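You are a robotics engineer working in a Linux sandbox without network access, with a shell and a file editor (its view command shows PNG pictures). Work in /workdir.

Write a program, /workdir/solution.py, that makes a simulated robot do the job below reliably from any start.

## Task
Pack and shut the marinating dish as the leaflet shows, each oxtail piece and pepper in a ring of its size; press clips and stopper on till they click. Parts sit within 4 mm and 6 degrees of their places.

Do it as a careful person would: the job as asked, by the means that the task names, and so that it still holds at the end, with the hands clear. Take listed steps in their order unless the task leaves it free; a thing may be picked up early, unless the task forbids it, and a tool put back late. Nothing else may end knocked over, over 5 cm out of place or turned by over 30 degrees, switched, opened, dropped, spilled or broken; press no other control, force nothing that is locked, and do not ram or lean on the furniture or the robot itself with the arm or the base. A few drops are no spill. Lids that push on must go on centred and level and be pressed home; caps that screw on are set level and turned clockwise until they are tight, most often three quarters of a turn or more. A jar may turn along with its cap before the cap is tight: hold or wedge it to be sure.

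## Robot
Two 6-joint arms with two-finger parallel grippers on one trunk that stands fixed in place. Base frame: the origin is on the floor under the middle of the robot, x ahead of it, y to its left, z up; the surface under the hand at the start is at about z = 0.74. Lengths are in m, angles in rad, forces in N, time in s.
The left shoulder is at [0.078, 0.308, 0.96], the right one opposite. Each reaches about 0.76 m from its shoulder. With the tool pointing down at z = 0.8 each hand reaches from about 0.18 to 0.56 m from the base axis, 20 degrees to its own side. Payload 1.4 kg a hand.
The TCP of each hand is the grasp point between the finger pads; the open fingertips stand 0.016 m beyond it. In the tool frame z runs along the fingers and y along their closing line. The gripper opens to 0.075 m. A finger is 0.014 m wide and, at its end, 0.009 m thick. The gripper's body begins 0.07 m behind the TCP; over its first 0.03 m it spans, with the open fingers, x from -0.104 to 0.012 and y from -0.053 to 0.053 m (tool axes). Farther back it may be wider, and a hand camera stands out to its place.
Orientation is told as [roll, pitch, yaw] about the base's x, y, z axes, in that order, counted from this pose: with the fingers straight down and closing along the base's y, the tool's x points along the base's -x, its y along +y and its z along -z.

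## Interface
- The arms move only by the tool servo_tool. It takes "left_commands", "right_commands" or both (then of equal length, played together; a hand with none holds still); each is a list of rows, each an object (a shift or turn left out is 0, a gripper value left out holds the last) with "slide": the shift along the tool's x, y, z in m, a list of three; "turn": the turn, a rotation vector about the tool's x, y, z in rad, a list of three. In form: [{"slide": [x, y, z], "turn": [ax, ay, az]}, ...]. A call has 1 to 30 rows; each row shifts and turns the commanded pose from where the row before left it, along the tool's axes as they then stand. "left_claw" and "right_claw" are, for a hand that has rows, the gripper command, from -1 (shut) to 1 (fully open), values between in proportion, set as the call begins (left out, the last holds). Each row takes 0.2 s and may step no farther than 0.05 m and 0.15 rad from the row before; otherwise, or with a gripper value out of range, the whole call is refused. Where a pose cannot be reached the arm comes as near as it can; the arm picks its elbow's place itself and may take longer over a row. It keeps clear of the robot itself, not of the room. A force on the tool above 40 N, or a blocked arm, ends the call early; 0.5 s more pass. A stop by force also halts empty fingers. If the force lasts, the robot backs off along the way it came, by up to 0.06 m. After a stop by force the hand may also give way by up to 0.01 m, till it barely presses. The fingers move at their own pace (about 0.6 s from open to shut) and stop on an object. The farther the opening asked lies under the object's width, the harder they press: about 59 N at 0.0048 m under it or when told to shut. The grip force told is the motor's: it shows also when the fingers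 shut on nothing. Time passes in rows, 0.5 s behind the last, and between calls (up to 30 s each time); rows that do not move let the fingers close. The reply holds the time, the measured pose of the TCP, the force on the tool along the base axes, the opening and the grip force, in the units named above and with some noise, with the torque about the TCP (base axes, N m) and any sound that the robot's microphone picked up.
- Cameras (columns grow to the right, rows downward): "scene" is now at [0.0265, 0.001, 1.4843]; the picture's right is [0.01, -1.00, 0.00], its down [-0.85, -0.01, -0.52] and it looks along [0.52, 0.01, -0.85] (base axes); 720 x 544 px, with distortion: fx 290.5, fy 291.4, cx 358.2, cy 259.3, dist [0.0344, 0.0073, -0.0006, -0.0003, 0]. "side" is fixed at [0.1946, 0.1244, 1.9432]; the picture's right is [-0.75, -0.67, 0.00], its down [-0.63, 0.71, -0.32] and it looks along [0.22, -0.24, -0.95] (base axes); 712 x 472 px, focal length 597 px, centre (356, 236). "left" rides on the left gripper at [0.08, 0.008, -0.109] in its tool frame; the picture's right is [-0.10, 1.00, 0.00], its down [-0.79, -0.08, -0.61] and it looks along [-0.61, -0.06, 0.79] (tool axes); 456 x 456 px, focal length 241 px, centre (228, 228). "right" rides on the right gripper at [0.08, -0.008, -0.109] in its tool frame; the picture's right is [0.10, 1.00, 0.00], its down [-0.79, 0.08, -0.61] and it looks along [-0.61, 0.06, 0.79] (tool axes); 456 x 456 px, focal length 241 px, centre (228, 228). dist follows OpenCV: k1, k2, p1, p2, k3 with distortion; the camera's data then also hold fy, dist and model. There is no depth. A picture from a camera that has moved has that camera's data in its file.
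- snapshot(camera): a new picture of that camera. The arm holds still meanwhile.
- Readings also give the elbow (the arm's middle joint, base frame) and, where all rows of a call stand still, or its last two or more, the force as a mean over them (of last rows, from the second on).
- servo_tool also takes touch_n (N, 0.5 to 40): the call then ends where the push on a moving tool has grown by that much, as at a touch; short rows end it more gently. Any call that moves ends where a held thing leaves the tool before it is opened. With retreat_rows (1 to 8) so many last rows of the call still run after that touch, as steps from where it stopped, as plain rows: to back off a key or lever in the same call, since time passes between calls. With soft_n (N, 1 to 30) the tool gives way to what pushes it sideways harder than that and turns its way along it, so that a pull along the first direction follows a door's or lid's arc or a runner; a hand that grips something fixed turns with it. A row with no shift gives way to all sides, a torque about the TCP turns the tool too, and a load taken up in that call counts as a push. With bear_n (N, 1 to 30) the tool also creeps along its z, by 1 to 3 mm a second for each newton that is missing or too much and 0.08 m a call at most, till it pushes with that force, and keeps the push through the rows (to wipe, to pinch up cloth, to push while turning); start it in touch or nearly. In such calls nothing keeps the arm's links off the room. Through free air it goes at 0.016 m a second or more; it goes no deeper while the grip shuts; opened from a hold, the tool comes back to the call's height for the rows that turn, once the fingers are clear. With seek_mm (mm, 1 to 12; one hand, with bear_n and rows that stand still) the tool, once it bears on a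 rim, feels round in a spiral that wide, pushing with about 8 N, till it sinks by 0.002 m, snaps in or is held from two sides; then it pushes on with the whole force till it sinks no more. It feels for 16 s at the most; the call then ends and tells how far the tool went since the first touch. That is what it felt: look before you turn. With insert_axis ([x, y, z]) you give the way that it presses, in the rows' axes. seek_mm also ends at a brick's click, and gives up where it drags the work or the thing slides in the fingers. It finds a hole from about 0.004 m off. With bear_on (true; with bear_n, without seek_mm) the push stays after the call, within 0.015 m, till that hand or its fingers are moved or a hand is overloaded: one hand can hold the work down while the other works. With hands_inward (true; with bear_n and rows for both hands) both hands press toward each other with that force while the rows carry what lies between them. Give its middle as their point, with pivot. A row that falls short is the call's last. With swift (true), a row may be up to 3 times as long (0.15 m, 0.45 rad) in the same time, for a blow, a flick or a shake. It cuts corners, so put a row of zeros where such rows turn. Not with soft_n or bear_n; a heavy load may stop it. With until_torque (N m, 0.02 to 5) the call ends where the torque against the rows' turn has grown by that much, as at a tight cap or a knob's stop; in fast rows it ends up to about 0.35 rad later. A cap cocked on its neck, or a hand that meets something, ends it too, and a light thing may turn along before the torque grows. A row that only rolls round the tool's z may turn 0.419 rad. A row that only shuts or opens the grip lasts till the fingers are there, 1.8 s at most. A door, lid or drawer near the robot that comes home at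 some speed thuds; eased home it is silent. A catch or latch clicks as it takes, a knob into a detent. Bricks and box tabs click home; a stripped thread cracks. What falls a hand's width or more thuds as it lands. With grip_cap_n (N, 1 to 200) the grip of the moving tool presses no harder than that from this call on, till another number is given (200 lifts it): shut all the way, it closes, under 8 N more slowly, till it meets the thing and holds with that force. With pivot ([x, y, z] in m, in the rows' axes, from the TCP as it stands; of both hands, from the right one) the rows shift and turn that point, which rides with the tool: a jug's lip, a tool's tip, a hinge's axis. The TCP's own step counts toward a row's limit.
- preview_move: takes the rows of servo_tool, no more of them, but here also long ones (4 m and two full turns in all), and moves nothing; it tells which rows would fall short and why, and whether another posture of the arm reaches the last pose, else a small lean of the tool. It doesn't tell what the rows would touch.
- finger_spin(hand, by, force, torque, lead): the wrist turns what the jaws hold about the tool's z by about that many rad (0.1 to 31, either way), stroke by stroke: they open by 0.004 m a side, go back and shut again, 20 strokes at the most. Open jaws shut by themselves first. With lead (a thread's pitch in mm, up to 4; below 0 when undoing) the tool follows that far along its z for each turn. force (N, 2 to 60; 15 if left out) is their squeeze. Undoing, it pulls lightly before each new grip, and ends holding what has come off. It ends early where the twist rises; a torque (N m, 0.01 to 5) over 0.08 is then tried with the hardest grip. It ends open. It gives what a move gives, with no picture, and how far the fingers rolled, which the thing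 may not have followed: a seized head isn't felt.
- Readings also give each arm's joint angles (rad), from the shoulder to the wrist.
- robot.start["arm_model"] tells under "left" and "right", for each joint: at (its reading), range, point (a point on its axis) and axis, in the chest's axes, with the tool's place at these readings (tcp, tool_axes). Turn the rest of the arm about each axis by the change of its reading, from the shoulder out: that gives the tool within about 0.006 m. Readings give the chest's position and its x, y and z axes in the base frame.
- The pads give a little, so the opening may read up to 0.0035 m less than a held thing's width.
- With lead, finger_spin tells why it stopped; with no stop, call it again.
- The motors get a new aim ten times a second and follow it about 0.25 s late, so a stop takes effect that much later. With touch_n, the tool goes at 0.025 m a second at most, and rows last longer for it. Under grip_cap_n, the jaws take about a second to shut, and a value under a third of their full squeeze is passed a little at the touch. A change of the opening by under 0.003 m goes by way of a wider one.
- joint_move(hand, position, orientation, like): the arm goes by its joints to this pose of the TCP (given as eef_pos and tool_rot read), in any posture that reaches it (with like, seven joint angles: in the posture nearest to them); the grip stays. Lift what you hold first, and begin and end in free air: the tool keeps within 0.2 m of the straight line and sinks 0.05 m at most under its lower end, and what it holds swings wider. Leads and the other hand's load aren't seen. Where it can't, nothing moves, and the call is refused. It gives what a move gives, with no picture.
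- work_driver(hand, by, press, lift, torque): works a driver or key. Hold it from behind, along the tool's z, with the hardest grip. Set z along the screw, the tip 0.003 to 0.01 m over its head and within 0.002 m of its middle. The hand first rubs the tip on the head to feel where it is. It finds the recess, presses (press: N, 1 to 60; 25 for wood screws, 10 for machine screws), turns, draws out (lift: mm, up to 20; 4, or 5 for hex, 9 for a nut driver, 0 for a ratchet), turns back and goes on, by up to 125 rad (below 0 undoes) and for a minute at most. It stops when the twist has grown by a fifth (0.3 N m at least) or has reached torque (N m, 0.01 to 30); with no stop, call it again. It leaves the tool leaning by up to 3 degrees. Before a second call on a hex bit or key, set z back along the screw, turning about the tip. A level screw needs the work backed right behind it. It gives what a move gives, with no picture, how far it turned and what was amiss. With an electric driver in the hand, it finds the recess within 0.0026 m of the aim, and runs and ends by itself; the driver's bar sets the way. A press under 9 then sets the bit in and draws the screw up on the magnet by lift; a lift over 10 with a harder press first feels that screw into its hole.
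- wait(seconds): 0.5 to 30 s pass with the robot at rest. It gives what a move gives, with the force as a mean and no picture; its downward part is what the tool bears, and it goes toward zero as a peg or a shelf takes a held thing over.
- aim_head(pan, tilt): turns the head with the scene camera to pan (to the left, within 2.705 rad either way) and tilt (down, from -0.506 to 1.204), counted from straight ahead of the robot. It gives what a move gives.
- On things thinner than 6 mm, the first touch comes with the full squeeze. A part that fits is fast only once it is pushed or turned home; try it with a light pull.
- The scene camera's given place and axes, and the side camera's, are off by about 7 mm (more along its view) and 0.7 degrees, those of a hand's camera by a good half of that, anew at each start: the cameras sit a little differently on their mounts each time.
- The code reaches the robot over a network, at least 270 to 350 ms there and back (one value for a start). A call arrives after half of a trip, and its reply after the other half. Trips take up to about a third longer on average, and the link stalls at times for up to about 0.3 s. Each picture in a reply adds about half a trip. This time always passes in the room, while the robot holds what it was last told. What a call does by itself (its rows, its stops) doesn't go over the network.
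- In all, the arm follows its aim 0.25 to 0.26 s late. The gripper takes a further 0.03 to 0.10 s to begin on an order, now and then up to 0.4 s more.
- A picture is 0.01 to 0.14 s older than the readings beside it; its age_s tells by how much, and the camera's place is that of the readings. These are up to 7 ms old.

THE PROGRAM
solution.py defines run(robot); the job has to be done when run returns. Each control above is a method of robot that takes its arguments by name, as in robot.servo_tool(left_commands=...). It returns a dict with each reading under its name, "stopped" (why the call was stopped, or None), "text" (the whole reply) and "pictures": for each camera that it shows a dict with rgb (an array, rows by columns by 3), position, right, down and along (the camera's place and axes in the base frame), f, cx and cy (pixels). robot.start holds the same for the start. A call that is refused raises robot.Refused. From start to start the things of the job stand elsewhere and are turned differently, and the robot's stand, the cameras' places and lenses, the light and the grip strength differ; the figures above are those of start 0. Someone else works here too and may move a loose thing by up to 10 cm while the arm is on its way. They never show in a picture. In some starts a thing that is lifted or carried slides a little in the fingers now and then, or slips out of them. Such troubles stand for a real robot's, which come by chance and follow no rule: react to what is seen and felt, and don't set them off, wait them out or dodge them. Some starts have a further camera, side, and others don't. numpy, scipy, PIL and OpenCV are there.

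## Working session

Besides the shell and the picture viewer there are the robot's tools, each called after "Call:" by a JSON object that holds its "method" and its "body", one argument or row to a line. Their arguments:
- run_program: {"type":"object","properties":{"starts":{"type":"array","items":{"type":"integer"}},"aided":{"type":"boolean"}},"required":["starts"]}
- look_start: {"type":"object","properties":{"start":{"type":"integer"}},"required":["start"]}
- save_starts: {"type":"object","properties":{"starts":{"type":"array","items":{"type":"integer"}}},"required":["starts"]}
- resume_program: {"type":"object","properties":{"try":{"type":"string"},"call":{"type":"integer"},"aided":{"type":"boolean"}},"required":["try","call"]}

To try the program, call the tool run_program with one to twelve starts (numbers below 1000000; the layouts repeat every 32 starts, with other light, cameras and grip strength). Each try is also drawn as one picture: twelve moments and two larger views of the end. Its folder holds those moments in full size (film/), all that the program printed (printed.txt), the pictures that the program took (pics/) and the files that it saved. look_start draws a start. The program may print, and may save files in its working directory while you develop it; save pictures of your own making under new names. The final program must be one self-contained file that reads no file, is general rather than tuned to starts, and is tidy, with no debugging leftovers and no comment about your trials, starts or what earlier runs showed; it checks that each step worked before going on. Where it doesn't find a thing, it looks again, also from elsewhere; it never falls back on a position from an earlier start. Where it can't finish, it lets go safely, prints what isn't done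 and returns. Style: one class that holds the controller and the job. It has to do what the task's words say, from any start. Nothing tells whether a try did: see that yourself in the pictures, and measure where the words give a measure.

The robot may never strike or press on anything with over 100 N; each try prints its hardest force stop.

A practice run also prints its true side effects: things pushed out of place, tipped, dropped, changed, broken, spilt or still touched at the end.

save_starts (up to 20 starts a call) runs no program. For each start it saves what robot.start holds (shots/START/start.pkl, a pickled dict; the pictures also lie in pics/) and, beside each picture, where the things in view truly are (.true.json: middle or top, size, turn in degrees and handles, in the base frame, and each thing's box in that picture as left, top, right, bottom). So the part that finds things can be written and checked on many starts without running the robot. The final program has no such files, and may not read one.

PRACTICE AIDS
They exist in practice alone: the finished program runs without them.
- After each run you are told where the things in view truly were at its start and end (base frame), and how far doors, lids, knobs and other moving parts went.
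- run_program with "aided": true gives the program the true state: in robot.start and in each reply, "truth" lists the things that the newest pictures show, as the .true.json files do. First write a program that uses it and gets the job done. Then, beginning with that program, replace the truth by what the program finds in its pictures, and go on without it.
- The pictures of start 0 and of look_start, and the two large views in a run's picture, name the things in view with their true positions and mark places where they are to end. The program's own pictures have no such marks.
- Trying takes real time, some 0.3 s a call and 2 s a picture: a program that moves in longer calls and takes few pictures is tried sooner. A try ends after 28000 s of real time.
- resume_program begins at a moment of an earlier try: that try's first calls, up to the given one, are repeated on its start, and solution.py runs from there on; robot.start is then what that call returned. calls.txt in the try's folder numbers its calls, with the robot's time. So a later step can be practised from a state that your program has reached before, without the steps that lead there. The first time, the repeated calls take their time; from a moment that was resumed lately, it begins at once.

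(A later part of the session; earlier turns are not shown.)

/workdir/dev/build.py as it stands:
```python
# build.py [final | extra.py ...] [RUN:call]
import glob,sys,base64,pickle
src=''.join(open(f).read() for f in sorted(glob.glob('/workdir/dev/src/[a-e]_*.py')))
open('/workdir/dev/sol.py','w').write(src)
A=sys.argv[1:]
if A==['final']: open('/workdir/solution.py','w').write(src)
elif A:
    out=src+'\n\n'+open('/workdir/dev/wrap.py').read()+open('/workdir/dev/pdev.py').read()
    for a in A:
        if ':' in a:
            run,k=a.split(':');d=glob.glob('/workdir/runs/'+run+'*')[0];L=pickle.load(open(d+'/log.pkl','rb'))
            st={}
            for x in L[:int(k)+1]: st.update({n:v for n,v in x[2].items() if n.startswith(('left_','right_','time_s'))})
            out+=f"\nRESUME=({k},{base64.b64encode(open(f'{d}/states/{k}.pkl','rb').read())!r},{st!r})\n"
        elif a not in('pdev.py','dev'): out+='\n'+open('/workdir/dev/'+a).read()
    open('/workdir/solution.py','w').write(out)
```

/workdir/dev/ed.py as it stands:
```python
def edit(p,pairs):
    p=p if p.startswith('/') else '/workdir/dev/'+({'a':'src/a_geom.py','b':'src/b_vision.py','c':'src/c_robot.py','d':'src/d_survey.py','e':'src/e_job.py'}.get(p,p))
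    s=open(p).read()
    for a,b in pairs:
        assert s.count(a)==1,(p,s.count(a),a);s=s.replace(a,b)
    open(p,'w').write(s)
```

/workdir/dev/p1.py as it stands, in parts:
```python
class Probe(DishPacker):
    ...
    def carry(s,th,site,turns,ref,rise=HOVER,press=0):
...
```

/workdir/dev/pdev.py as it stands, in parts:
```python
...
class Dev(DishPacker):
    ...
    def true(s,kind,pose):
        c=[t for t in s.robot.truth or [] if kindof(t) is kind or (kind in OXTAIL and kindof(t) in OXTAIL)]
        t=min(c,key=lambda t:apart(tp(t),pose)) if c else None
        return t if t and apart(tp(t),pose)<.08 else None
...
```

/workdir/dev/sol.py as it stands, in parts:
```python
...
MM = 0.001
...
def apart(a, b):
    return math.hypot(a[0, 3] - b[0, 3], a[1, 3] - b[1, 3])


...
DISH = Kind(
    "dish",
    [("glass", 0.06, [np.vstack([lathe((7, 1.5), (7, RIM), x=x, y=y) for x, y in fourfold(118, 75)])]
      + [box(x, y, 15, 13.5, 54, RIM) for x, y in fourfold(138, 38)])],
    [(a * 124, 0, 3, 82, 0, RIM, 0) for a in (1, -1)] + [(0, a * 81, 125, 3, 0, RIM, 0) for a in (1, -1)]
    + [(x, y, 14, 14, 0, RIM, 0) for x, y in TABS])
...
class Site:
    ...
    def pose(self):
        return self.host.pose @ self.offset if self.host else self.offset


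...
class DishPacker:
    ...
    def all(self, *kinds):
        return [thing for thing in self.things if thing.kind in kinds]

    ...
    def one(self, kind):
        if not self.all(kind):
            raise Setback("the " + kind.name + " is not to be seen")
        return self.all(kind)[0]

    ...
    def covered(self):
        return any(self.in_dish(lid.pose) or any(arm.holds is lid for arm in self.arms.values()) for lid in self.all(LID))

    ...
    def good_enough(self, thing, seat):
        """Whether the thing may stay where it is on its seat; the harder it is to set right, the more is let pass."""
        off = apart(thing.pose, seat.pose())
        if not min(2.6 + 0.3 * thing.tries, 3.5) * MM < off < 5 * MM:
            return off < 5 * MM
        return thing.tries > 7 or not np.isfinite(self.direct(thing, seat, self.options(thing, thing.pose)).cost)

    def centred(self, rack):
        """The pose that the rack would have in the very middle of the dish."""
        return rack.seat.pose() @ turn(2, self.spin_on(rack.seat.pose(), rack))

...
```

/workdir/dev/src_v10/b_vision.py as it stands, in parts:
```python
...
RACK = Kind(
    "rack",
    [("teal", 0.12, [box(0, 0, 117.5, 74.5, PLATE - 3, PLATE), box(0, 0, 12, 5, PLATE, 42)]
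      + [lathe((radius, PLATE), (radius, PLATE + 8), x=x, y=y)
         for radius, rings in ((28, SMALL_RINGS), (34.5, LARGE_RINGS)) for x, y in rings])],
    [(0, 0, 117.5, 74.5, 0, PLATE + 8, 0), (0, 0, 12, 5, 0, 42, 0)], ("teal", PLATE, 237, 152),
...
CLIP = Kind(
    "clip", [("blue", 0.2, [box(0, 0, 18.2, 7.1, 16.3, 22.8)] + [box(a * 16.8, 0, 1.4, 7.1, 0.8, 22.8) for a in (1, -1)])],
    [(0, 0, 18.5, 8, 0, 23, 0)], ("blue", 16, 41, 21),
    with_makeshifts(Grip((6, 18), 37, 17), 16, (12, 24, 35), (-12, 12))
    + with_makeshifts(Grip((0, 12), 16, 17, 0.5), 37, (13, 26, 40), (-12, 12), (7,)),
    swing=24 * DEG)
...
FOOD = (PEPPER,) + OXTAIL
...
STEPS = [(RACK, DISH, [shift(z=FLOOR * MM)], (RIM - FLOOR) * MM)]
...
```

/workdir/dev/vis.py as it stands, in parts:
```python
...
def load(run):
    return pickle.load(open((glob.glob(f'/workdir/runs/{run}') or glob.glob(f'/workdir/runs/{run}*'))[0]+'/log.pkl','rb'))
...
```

```bash
cd /workdir/dev; sed -n 60,75p src/b_vision.py; sed -n 133,152p src/b_vision.py; cat > /tmp/x.py <<'E'
from ed import edit
edit('b',[("16, (12, 24, 35), (-12, 12))","16, (12, 21, 29), (-12, 12))")])
edit('c',[("""        self.centrings = 0              # how often the packed rack was shifted
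""","""        self.finishing = False          # whether the rack has been full
        self.centrings = 0              # how often it was shifted since
"""),("PATIENCE = 14 ","PATIENCE = 18 ")])
edit('e',[
("held_gap - 0.0055","held_gap - 0.0075"),
("grip_cap_n=thing.kind.force)","grip_cap_n=18 if thing.kind is CLIP and carry.grip.plain else thing.kind.force)"),
("leeway = min((1.4 if kind is RACK else 2.4) + 0.3 * thing.tries, 3.4) * MM","leeway = min((1.4 if kind is RACK else 2.0) + 0.25 * thing.tries, 3.4) * MM"),
("def inspect(self, things):","def inspect(self, things, closely=False):"),
("seen = thing.tries and self.measure","seen = thing.tries and not closely and self.measure"),
("""            if seen and apart(known, thing.pose) < 0.002 and apart(thing.pose, thing.seat.pose()) < 0.003:
                thing.pose = known
                continue
""","""            if seen and apart(known, thing.pose) < 0.002:
                thing.pose = known
                if self.good_enough(thing, thing.seat):
                    continue
"""),
("""        off = apart(thing.pose, seat.pose())
        if not min(2.6 + 0.3 * thing.tries, 3.5) * MM < off < 5 * MM:
""","""        off = apart(thing.pose, seat.pose())
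        if self.finishing and thing.kind in FOOD and off < 5 * MM:
            off = self.astray(thing)
        if not min(2.55 + 0.15 * thing.tries, 3.5) * MM < off < 5 * MM:
"""),
("""    def centre_rack(self):
        \"\"\"Shift the packed rack to the middle of the dish if a part of its load is too far out; False if there is no need.\"\"\"
        rack = self.one(RACK)
        places = [self.centred(rack) @ offset for kind, _, offsets, _ in STEPS if kind in FOOD for offset in offsets]
        worst = max(apart(rack.pose, self.centred(rack)),
                    *(min(apart(food.pose, place) for place in places) for food in self.all(*FOOD)))
        if worst < (3.0 + 0.2 * self.centrings) * MM or self.centrings == 3:
            return False
""","""    def astray(self, food):
        \"\"\"How far a piece is from the middle of its ring, or from where that would be if the rack were centred.\"\"\"
        rack = self.one(RACK)
        return max(min(apart(food.pose, pose @ ring) for ring in RINGS) for pose in (rack.pose, self.centred(rack)))

    def touch_up(self):
        \"\"\"Before the lid goes on, centre the rack and look closely at each piece; False if that has been seen to.\"\"\"
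        if not self.centre_rack() and self.finishing:
            return False
        self.finishing, self.stirred = True, True
        self.inspect(self.all(*FOOD), closely=True)
        self.stirred = False
        return True

    def centre_rack(self):
        \"\"\"Shift the packed rack to the middle of the dish if it has crept too far out; False if there is no need.\"\"\"
        rack = self.one(RACK)
        crept = max(apart(rack.pose @ ring, self.centred(rack) @ ring) for ring in RINGS)
        if crept < (2.2 + 0.5 * self.centrings) * MM or self.centrings == 3:
            return False
        if crept < 3 * MM and max(map(self.astray, self.all(*FOOD))) < 2.7 * MM:
            return False
"""),
("self.covered() and self.centre_rack():","self.covered() and self.touch_up():"),
("self.centred(self.one(RACK))) * 0.4)","self.centred(self.one(RACK))) / 2)"),
])
E
PYTHONPATH=.:$PYTHONPATH python /tmp/x.py
```

```text
    patch: tuple = None     # (colour, its height, its length, its width) as seen from above
    grips: tuple = ()
    turns: tuple = (0, 12)  # turns that leave it as well placed, in 24ths
    swing: float = 6 * DEG  # how far its heading may be off in the head's picture
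    force: float = 200.0
    holes: np.ndarray = None


ANY = tuple(range(24))
ALONG = (23, 0, 1, 11, 12, 13)
FLOOR, RIM, PLATE, LID_UNDER, LID_TOP, KNOB_TOP = 6, 60, 7, 8, 12, 34
PEPPER_RINGS, SMALL_RINGS, LARGE_RINGS = [(36, 0), (-36, 0)], [(0, 44), (0, -44)], fourfold(76, 38)
TABS = fourfold(139.5, 38)

DISH = Kind(
    "dish",
OXTAIL = (SMALL, LARGE)
FOOD = (PEPPER,) + OXTAIL
CLICKING = (CLIP, STOPPER)

# The leaflet's steps in order: the part, the part that takes it, its seats on that, and how deep it sinks into them.
STEPS = [(RACK, DISH, [shift(z=FLOOR * MM)], (RIM - FLOOR) * MM)]
STEPS += [(kind, RACK, [shift(x * MM, y * MM, PLATE * MM) for x, y in rings], (RIM - FLOOR - PLATE) * MM)
          for kind, rings in zip(FOOD, (PEPPER_RINGS, SMALL_RINGS, LARGE_RINGS))]
STEPS += [(LID, DISH, [shift(z=(RIM - LID_UNDER) * MM)], LID_UNDER * MM),
          (CLIP, LID, [upright(x * MM, y * MM, -6 * MM, 90 * DEG) for x, y in TABS], 16 * MM),
          (STOPPER, LID, [shift(z=21.5 * MM)], 12.5 * MM)]
COUNT = {DISH: 1, TRAY: 1, **{kind: len(seats) for kind, _, seats, _ in STEPS}}


# ---------------------------------------------------------------- pictures

CELL = 0.002
NEAREST = 0.03
CHART = np.dstack(np.meshgrid(np.arange(0.1, 1.0, CELL), np.arange(-0.9, 0.9, CELL), 0.0))
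```

```bash
cd /workdir/dev; cat > /tmp/x.py <<'E'
from ed import edit
edit('b',[("COUNT = {DISH","RINGS = [seat for kind, _, seats, _ in STEPS if kind in FOOD for seat in seats]\nCOUNT = {DISH")])
E
PYTHONPATH=.:$PYTHONPATH python /tmp/x.py; python build.py; cat feas3.py; ls /workdir/shots/12/pics; python - <<'E'
import json,glob
for f in glob.glob('/workdir/shots/12/pics/*scene*.true.json'):
    j=json.load(open(f));j=j if isinstance(j,list) else j.get('things',j)
    for t in j: print(t['name'],t['centre'],t['yaw'])
E
```

```text
import sys
A=sys.argv[1:];sys.argv=sys.argv[:1]
exec(open('feas2.py').read().split('for n in map')[0])
n=int(A[0]);xy=np.array(A[1:3],float)
st=pickle.load(open(f'/workdir/shots/{n}/start.pkl','rb'));T={}
for f in glob.glob(f'/workdir/shots/{n}/pics/*.true.json'):
    j=json.load(open(f));j=j if isinstance(j,list) else j.get('things',j)
    for t in j: T[t['name'],tuple(t['centre'])]=t
s=P(R(st));s.things=[Thing(kindof(t),tp(t)) for t in T.values() if kindof(t) in (DISH,CLIP,STOPPER)]
D=s.one(DISH).pose;print(D[:3,3])
s.leaflets=[Block(shift(D[0,3]+.25,D[1,3],TABLE)@turn(1,31*DEG)@shift(0.05,0,0.15),np.array([0.05,0.21,0.15]))]
th=min(s.things,key=lambda t:np.linalg.norm(t.pose[:2,3]-xy));print(th.pose[:3,3],heading(th.pose)/DEG)
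for t in s.things: print(t.kind.name,t.pose[:2,3],end=';')
out=[]
for hand in SIDE:
  for g in th.kind.grips:
    for f in g.turns:
      for tl in TILTS:
        p=th.pose@g.tool(YAWS[f],tl);a=float(s.strain(hand,p));b=float(s.strain(hand,shift(z=.045)@p,.6));r=s.room(hand,p[None],(g.width+g.spare)*MM,[th],enough=.02)[0]
        if np.isfinite(a): out.append((r*1e3,hand,g.width,g.skew/DEG,g.roll/DEG,g.beyond,f*15,tl/DEG,a,b))
print()
for o in sorted(out,reverse=True)[:8]: print(*[x if isinstance(x,str) else round(x,1) for x in o])
if len(A)>3:
  for dx,dy in ((.042,0),(.03,-.03),(0,-.042),(.3,0)):
    s.update(s.one(DISH),shift(dx,dy)@D);o=s.options(th,th.pose,True)
    b=sorted((c.min(),h,g.width,round(g.skew/DEG),round(g.roll/DEG),g.beyond,np.unravel_index(c.argmin(),c.shape)) for (h,g),c in o.items())[:3]
    print(dx,dy,[(round(x[0],1),*x[1:6],int(x[6][0])*15,round(TILTS[x[6][1]]/DEG)) for x in b])
000_left.json
000_left.png
000_left.true.json
000_right.json
000_right.png
000_right.true.json
000_scene.json
000_scene.png
000_scene.true.json
000_side.json
000_side.png
000_side.true.json
marinating dish [0.305, -0.25, 0.77] -90.0
marinating rack [0.449, 0.05, 0.761] -90.0
large curried oxtail piece [0.304, 0.125, 0.761] -70.0
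large curried oxtail piece [0.304, 0.05, 0.761] -3.0
large curried oxtail piece [0.233, -0.004, 0.761] 13.0
large curried oxtail piece [0.471, 0.231, 0.757] -88.0
small curried oxtail piece [0.347, 0.23, 0.757] -172.0
small curried oxtail piece [0.304, -0.026, 0.761] -3.0
scotch bonnet pepper [0.43, -0.224, 0.756] 152.0
scotch bonnet pepper [0.498, -0.125, 0.756] 99.0
marinating lid [0.332, -0.623, 0.757] 84.0
lid clip [0.172, -0.146, 0.751] 162.0
lid clip [0.471, -0.446, 0.751] 121.0
lid clip [0.435, -0.282, 0.751] -78.0
lid clip [0.245, -0.432, 0.751] -112.0
vent stopper [0.45, -0.174, 0.752] -170.0
```

```bash
cd /workdir/dev; PYTHONPATH=.:$PYTHONPATH python feas3.py 12 0.172 -0.146 1; python - <<'E'
import cv2
im=cv2.imread('/workdir/shots/12/pics/000_scene.png');a=cv2.resize(im[170:400,300:620],None,fx=3,fy=3,interpolation=cv2.INTER_CUBIC)
b=cv2.imread('/workdir/shots/12/pics/000_side.png');b=cv2.resize(b,None,fx=690/472,fy=690/472,interpolation=cv2.INTER_CUBIC)
import numpy as np
cv2.imwrite('/workdir/dev/img/m.png',np.hstack([a,b[:690]]))
E
```

```text
[ 0.305 -0.25   0.74 ]
[ 0.172 -0.146  0.74 ] -108.00000000000001
dish [ 0.305 -0.25 ];clip [ 0.172 -0.146];clip [ 0.471 -0.446];clip [ 0.435 -0.282];clip [ 0.245 -0.432];stopper [ 0.45  -0.174];
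-1.6 left 16 0.0 -12.0 0 0 54.0 0.0 0.0
-1.6 right 37 29.0 -12.0 0 90 -8.0 0.0 0.0
-1.6 left 37 29.0 -12.0 0 90 -8.0 0.0 0.0
-2.1 left 16 0.0 -12.0 0 0 48.0 0.0 0.0
-2.4 right 37 21.0 0.0 0 90 0.0 0.0 0.0
-2.4 left 37 21.0 0.0 0 90 0.0 0.0 0.1
-2.4 right 37 29.0 12.0 0 90 0.0 0.0 0.0
-2.4 left 37 29.0 12.0 0 90 0.0 1.0 2.1
0.042 0 [(np.float64(14.0), 'left', 37, 21, -12, 0, 90, 0), (np.float64(inf), 'left', 16, -40, -12, 0, 0, -30), (np.float64(inf), 'left', 16, -40, 0, 0, 0, -30)]
0.03 -0.03 [(np.float64(13.0), 'left', 37, 12, -12, 0, 90, 0), (np.float64(14.0), 'left', 37, 21, -12, 0, 90, 0), (np.float64(inf), 'left', 16, -40, -12, 0, 0, -30)]
0 -0.042 [(np.float64(inf), 'left', 16, -40, -12, 0, 0, -30), (np.float64(inf), 'left', 16, -40, 0, 0, 0, -30), (np.float64(inf), 'left', 16, -40, 0, 7, 0, -30)]
0.3 0 [(np.float64(5.7), 'right', 37, 0, 0, 0.0, 120, -30), (np.float64(5.7), 'right', 16, 0, 0, 0.0, 120, -30), (np.float64(6.7), 'left', 16, 0, 0, 0.0, 120, -30)]
```

View /workdir/dev/img/m.png

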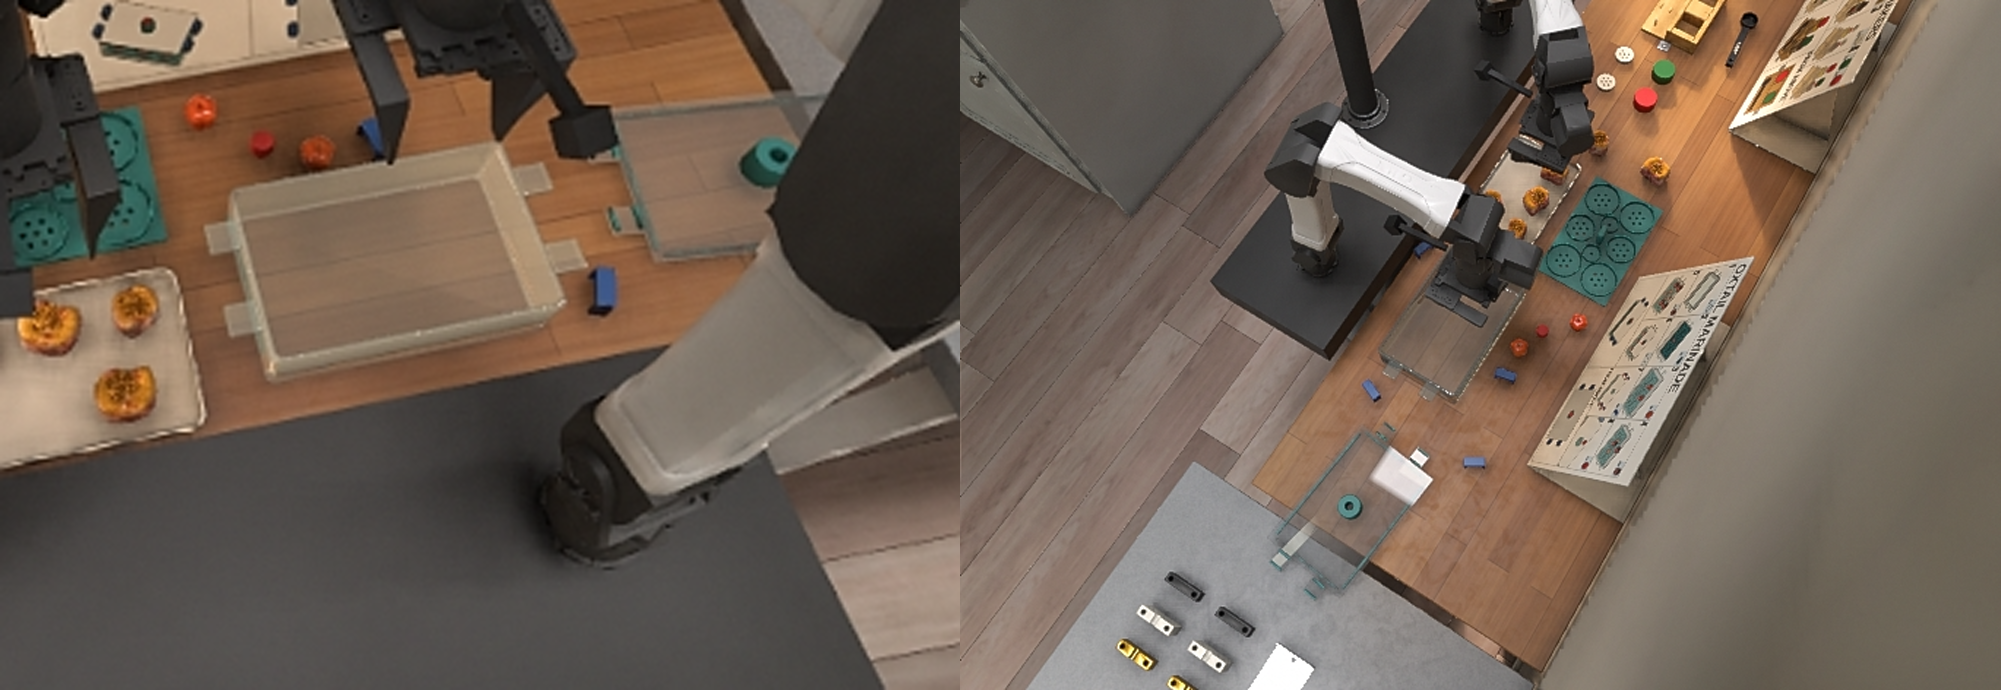

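```bash
cd /workdir/dev; PYTHONPATH=.:$PYTHONPATH python feas2.py 12 0 6 > /tmp/fa.txt & cd /workdir/dev;  PYTHONPATH=.:$PYTHONPATH python feas2.py 22 17 3 5; wait; cat /tmp/fa.txt
```

```text
22 |l>7/42 r0/0 |r>8/36 r2/0 r>5/23 r2/0 |r4/8 r>5/-8 r4/8 |r6/0 l>16/23 r>10/36 r3/-8 r>8/30 r4/0 r>5/23 r3/-8 |r1/0 |r6/16 r2/0 r>*-12,12:11/-15 r2/0 r>6/23 r3/8 |r2/0 12s
17 |l>5/36 r0/0 |r>6/30 r2/0 r>5/23 r2/0 |B0.36r6/16 r4/16 |r3/-8 r>11/42 r4/0 l14/30 r>8/30 r5/0 |r0/0 |B0.36r>*-13,0:8/23 r2/0 r>*13,0:10/30 r2/0 r>*-21,0:9/-15 r2/0 r7/16 |l>8/36 r3/0 14s
3 |B0.43l>8/42 r0/0 |r2/0 r>4/23 r2/0 |B0.38l5/16 r5/8 |l5/0 B0.42l>12/48 r2/-8 r>9/36 r4/0 B0.29l7/-8 |r0/0 |B0.39r>*-12,12:11/16 r2/0 r>8/36 r2/0 r>10/36 l2/0 r>9/30 l4/-15 |B0.45r>10/30 r2/0 14s
5 |l1/16 |r5/0 l2/0 |l4/16 r3/8 |l4/-8 l3/-8 l>7/23 r5/-8 r5/0 |r0/0 |r5/16 r2/0 r2/0 r>*-40,0:10/0 r2/8 |B0.43r6/-15 7s
12 |r2/16 |r2/0 r2/0 |r4/8 l>3/0 r3/8 |r5/0 l5/0 r4/0 r3/-8 |r0/0 |r4/-8 r2/0 r2/0 FAIL clip [[0.17, -0.15]] |r2/0 23s
0 |B0.41l>6/36 r0/0 |B0.49r6/16 r4/-15 |r4/16 l>5/0 r5/8 |r4/0 l>15/23 r>7/23 r4/0 r>6/23 r3/-8 r>5/-15 r3/-8 |r0/0 |B0.43r>*13,12:9/-8 r2/0 r>13/48 r2/0 B0.43r>*-40,0:16/48 r2/0 r>*-13,0:6/16 r3/8 |B0.38r>6/23 r2/0 14s
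6 |l>5/36 r0/0 |r2/0 r>5/23 r2/0 |r3/16 r3/8 |r4/0 r5/-8 r4/0 r3/-8 |r0/0 |r2/0 r>*-40,0:12/8 r2/0 r>4/0 r2/0 SLIDE r 2 [25.  0.] 0.0 r>3/0 r2/0 |r3/0 26s
```

```bash
cd /workdir/dev; cat pdev.py; cat pat.py; wc -l src/*
```

```text
def tp(t):
    P=tpose(t);return P@turn(2,math.pi/2) if kindof(t) in (CLIP,LARGE,SMALL) else P
_fit=fit;_last=[None];_all=[]
def fit(*a,**k):
    _last[0]=_fit(*a,**k);_all.append(_last[0]);return _last[0]
def f1(x): return '['+' '.join('%.1f'%v for v in np.ravel(x))+']'
class Dev(DishPacker):
    def note(s,*a):
        s.f.write(f"{len(s.robot.log)-1} {s.state['time_s']:.0f}s "+' '.join(map(str,a))+'\n');s.f.flush()
    def true(s,kind,pose):
        c=[t for t in s.robot.truth or [] if kindof(t) is kind or (kind in OXTAIL and kindof(t) in OXTAIL)]
        t=min(c,key=lambda t:apart(tp(t),pose)) if c else None
        return t if t and apart(tp(t),pose)<.08 else None
    def err(s,kind,pose):
        t=s.true(kind,pose)
        if not t: return ''
        return 'err'+f1(np.r_[(pose[:3,3]-tp(t)[:3,3])/MM,wrap(heading(pose)-heading(tp(t)),2*math.pi if kind in OXTAIL else math.pi)/DEG])+(' WRONGSIZE' if kindof(t) is not kind else '')
    def rel(s,c):
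        TP=s.held(c.hand) if s.arms[c.hand].holds else c.thing.pose
        t=s.true(c.thing.kind,TP);h=c.site.host and s.true(c.site.host.kind,c.site.host.pose)
        if not(t and h): return ''
        H=tp(h);H=H@turn(2,math.pi*round(wrap(heading(c.site.host.pose)-heading(H))/math.pi))
        e=between(H@c.site.offset@turn(2,c.spin),tp(t));y=wrap(heading(tp(t))-heading(H@c.site.offset@turn(2,c.spin)),math.pi)
        P=np.linalg.solve(H@c.site.offset@turn(2,c.spin),tp(t))
        return 'TRUE'+f1(np.r_[P[:3,3]/MM,y/DEG])+f" tilt {t['tilt']}"+(' EST'+f1(np.linalg.solve(c.site.pose()@turn(2,c.spin),TP)[:3,3]/MM))
    def call(s,name,**k):
        r=super().call(name,**k)
        if r.get('heard') or r.get('stopped') or 'out of reach' in r['text'] or 'would meet' in r['text']: s.note('  !!',r.get('heard',''),r.get('stopped') or '',*[l[:200] for l in r['text'].split('\n') if 'reach' in l or 'would meet' in l])
        return r
    def look(s,h):
        v=super().look(h);s.robot.log[-1][1].update(camera_pose=v.camera,tool=v.tool,hidden=np.packbits(v.hidden),tag='',items=[]);v.items=s.robot.log[-1][1]['items'];return v
    def sg(s):
        g=_last[0];return f'sup {g.support:.2f} c{g.contrast:.2f} seen {g.seen:.2f} h{g.holes}'
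    def locate(s,view,thing,*a,**k):
        _all.clear();p=super().locate(view,thing,*a,**k);_last[0]=next((g for g in _all if g.pose is p),None) or max(_all,key=lambda g:g.contrast);q=_last[0].pose
        if hasattr(view,'items'): view.items.append((thing.kind.name,q))
        s.note('   locate',thing.kind.name,'NONE' if p is None else '',s.sg(),'moved',f1(mmdeg(between(thing.pose,q))),s.err(thing.kind,q));return p
    def check_hold(s,h,view,**k):
        arm=s.arms[h];b=arm.in_hand.copy();r=super().check_hold(h,view,**k);q=view.tool@arm.in_hand;view.items.append((arm.holds.kind.name,q))
        s.note('   hold',s.sg(),'gap %.1f'%(s.gap(h)/MM),'moved',f1(mmdeg(between(b,arm.in_hand))),s.err(arm.holds.kind,q));return r
    def calibrate(s,h):
        super().calibrate(h);s.note('calibrated',h,f1(s.arms[h].errors[:6]/DEG),f1(mmdeg(s.arms[h].errors[6:12])),f1(mmdeg(s.arms[h].errors[12:18])))
    def survey(s):
        v=super().survey();s.note('survey',len(s.things),' '.join(f'{t.kind.name[:4]}{s.err(t.kind,t.pose)[3:]}' for t in s.things if not t.seat and t.kind is not TRAY));return v
    def plan(s,*a):
        t=_tm.process_time();c=super().plan(*a);g=c.grip
        s.note('PLAN',c.thing.kind.name,f1(c.thing.pose[:3,3]/MM),c.hand,'seat' if c.site.final else 'REST',f1(c.site.pose()[:3,3]/MM),f'cost {c.cost:.1f} w{g.width} face {c.facing/DEG:.0f} tilt {c.tilt/DEG:.0f} spin {c.spin/DEG:.0f}',f'skew {g.skew/DEG:.0f} roll {g.roll/DEG:.0f}' if g.plain else '','SLIDE'+f1(mmdeg(between(s.one(DISH).pose,c.slide))) if c.slide is not None else '','cpu %.1f'%(_tm.process_time()-t));return c
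    def st(s,h): return f"F{f1(s.state[h+'_contact_force'])} M{f1(np.array(s.state[h+'_torque'][:2])*10)} lag{f1((s.arms[h].aim[:3,3]-s.reading(h)[:3,3])/MM)}"
    def lower(s,h,goal,heights,**k):
        m=super().lower(h,goal,heights,**k);s.note('  lower',f1(np.array(heights)/MM),'at',f1((s.tool(h)-goal)[:3,3]/MM),s.st(h));return m
    def push(s,h,goal,lag,*a,**k):
        r=super().push(h,goal,lag,*a,**k);s.note('  push',a,'at',f1((s.tool(h)-goal)[:3,3]/MM),f1(mmdeg(between(goal,s.tool(h)))[3:]),s.st(h));return r
    def touch_down(s,h,goal,*a):
        n=len(s.robot.log);r=super().touch_down(h,goal,*a);s.note('  touch',len(s.robot.log)-n,'h %.1f'%(r/MM),'at',f1((s.tool(h)-goal)[:3,3]/MM),s.st(h));return r
    def home_in(s,h,goal,*a):
        n=len(s.robot.log);r=super().home_in(h,goal,*a);s.note('   home',len(s.robot.log)-n,'at',f1((s.tool(h)-goal)[:3,3]/MM),s.st(h));return r
    def lead(s,h,aims):
        super().lead(h,aims)
        if len(aims)==1: s.note('  lead',f1(s.tool(h)[:3,3]/MM),s.st(h))
    def grasp(s,c):
        r=super().grasp(c);s.note(' take',r,'gap %.1f'%(s.gap(c.hand)/MM));return r
    def take_aim(s,c,*a,**k):
        g=super().take_aim(c,*a,**k);s.note('  aim: tool off',f1(mmdeg(between(g,s.tool(c.hand)))),'world',f1((s.tool(c.hand)-g)[:3,3]/MM),s.rel(c));return g
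    def sits(s,kind,miss,l):
        r=super().sits(kind,miss,l);s.note('  sits',kind.name,r,f1(mmdeg(miss)));return r
    def advance(s):
        _os.makedirs('states',exist_ok=True);open(f'states/{len(s.robot.log)-1}.pkl','wb').write(dump_state(s));return super().advance()
    def final(s):
        T=s.robot.truth or [];d=s.true(DISH,s.one(DISH).pose);r=s.true(RACK,s.one(RACK).pose)
        if not(d and r): return ''
        D,R=tp(d),tp(r);R=R@turn(2,math.pi*round(wrap(heading(D)-heading(R))/math.pi));o='rack'+f1(mmdeg(between(D,R))[[0,1,5]])
        for t in T:
            if kindof(t) in FOOD and apart(tp(t),D)<.11:
                S=[x for st in STEPS if st[0] is kindof(t) for x in st[2]];o+=' %s%.1f/%.1f%s'%(t['name'][:2],min(apart(tp(t),R@x) for x in S)/MM,min(apart(tp(t),D@x) for x in S)/MM,' TILT%d'%t['tilt'] if t['tilt']>2 else '')
        return o
    def inspect(s,things):
        super().inspect(things);s.note(' INSPECTED',all(t.seat for t in things),'est',f1(mmdeg(between(s.one(DISH).pose,s.one(RACK).pose))[[0,1,5]]),s.final())
    def press(s,h,t,tool):
        s.note(' PRESS',t.kind.name,s.latched);return super().press(h,t,tool)
    def sidestep(s,h,g,w):
        r=super().sidestep(h,g,w);s.note('  SIDESTEP',f1((r-g)[:3,3]/MM));return r
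    def attempt(s,*moves):
        def wrapped(m):
            def f():
                try: return m()
                except Setback: raise
                except Exception:
                    import traceback;s.note('EXCEPTION',traceback.format_exc()[-900:]);raise
            return f
        return super().attempt(*map(wrapped,moves))
    def correct(s,c,t,*a):
        s.note(' CORRECT',c.thing.kind.name,s.rel(c));return super().correct(c,t,*a)
    def confirm(s,c,t):
        try: super().confirm(c,t)
        finally: s.note(' CONFIRM',c.thing.kind.name,bool(c.thing.seat),s.rel(c))
_init=Setback.__init__
def run(robot):
    r=Logged(robot)
    if RESUME:
        r.start=dict(r.start,pictures={h:dict(position=[0,0,0],right=[1,0,0],down=[0,1,0],along=[0,0,1]) for h in SIDE});r.log+=[('pad',{},{})]*RESUME[0]
        for k,v in RESUME[2].items(): r.start.setdefault(k,v)
    s=Dev(r);s.f=open('notes.txt','w')
    if RESUME: load_state(s,_b64.b64decode(RESUME[1]))
    if 'START' in globals(): vars(s).update(START)
    def init(e,*a): _init(e,*a);s.note('SETBACK',a[0])
    Setback.__init__=init
    try: s.probe() if hasattr(s,'probe') else s.run()
    finally:
        r.log[0]=('start',{},dict(r.log[0][2],pictures={n:dict(p,rgb=cv2.imencode('.jpg',p['rgb'])[1]) for n,p in r.log[0][2]['pictures'].items() if 'rgb' in p}))
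        r.save();s.note('END')
PATIENCE=6
   171 src/a_geom.py
   434 src/b_vision.py
   481 src/c_robot.py
   232 src/d_survey.py
   722 src/e_job.py
    72 src/feas0.py
  2112 total
```

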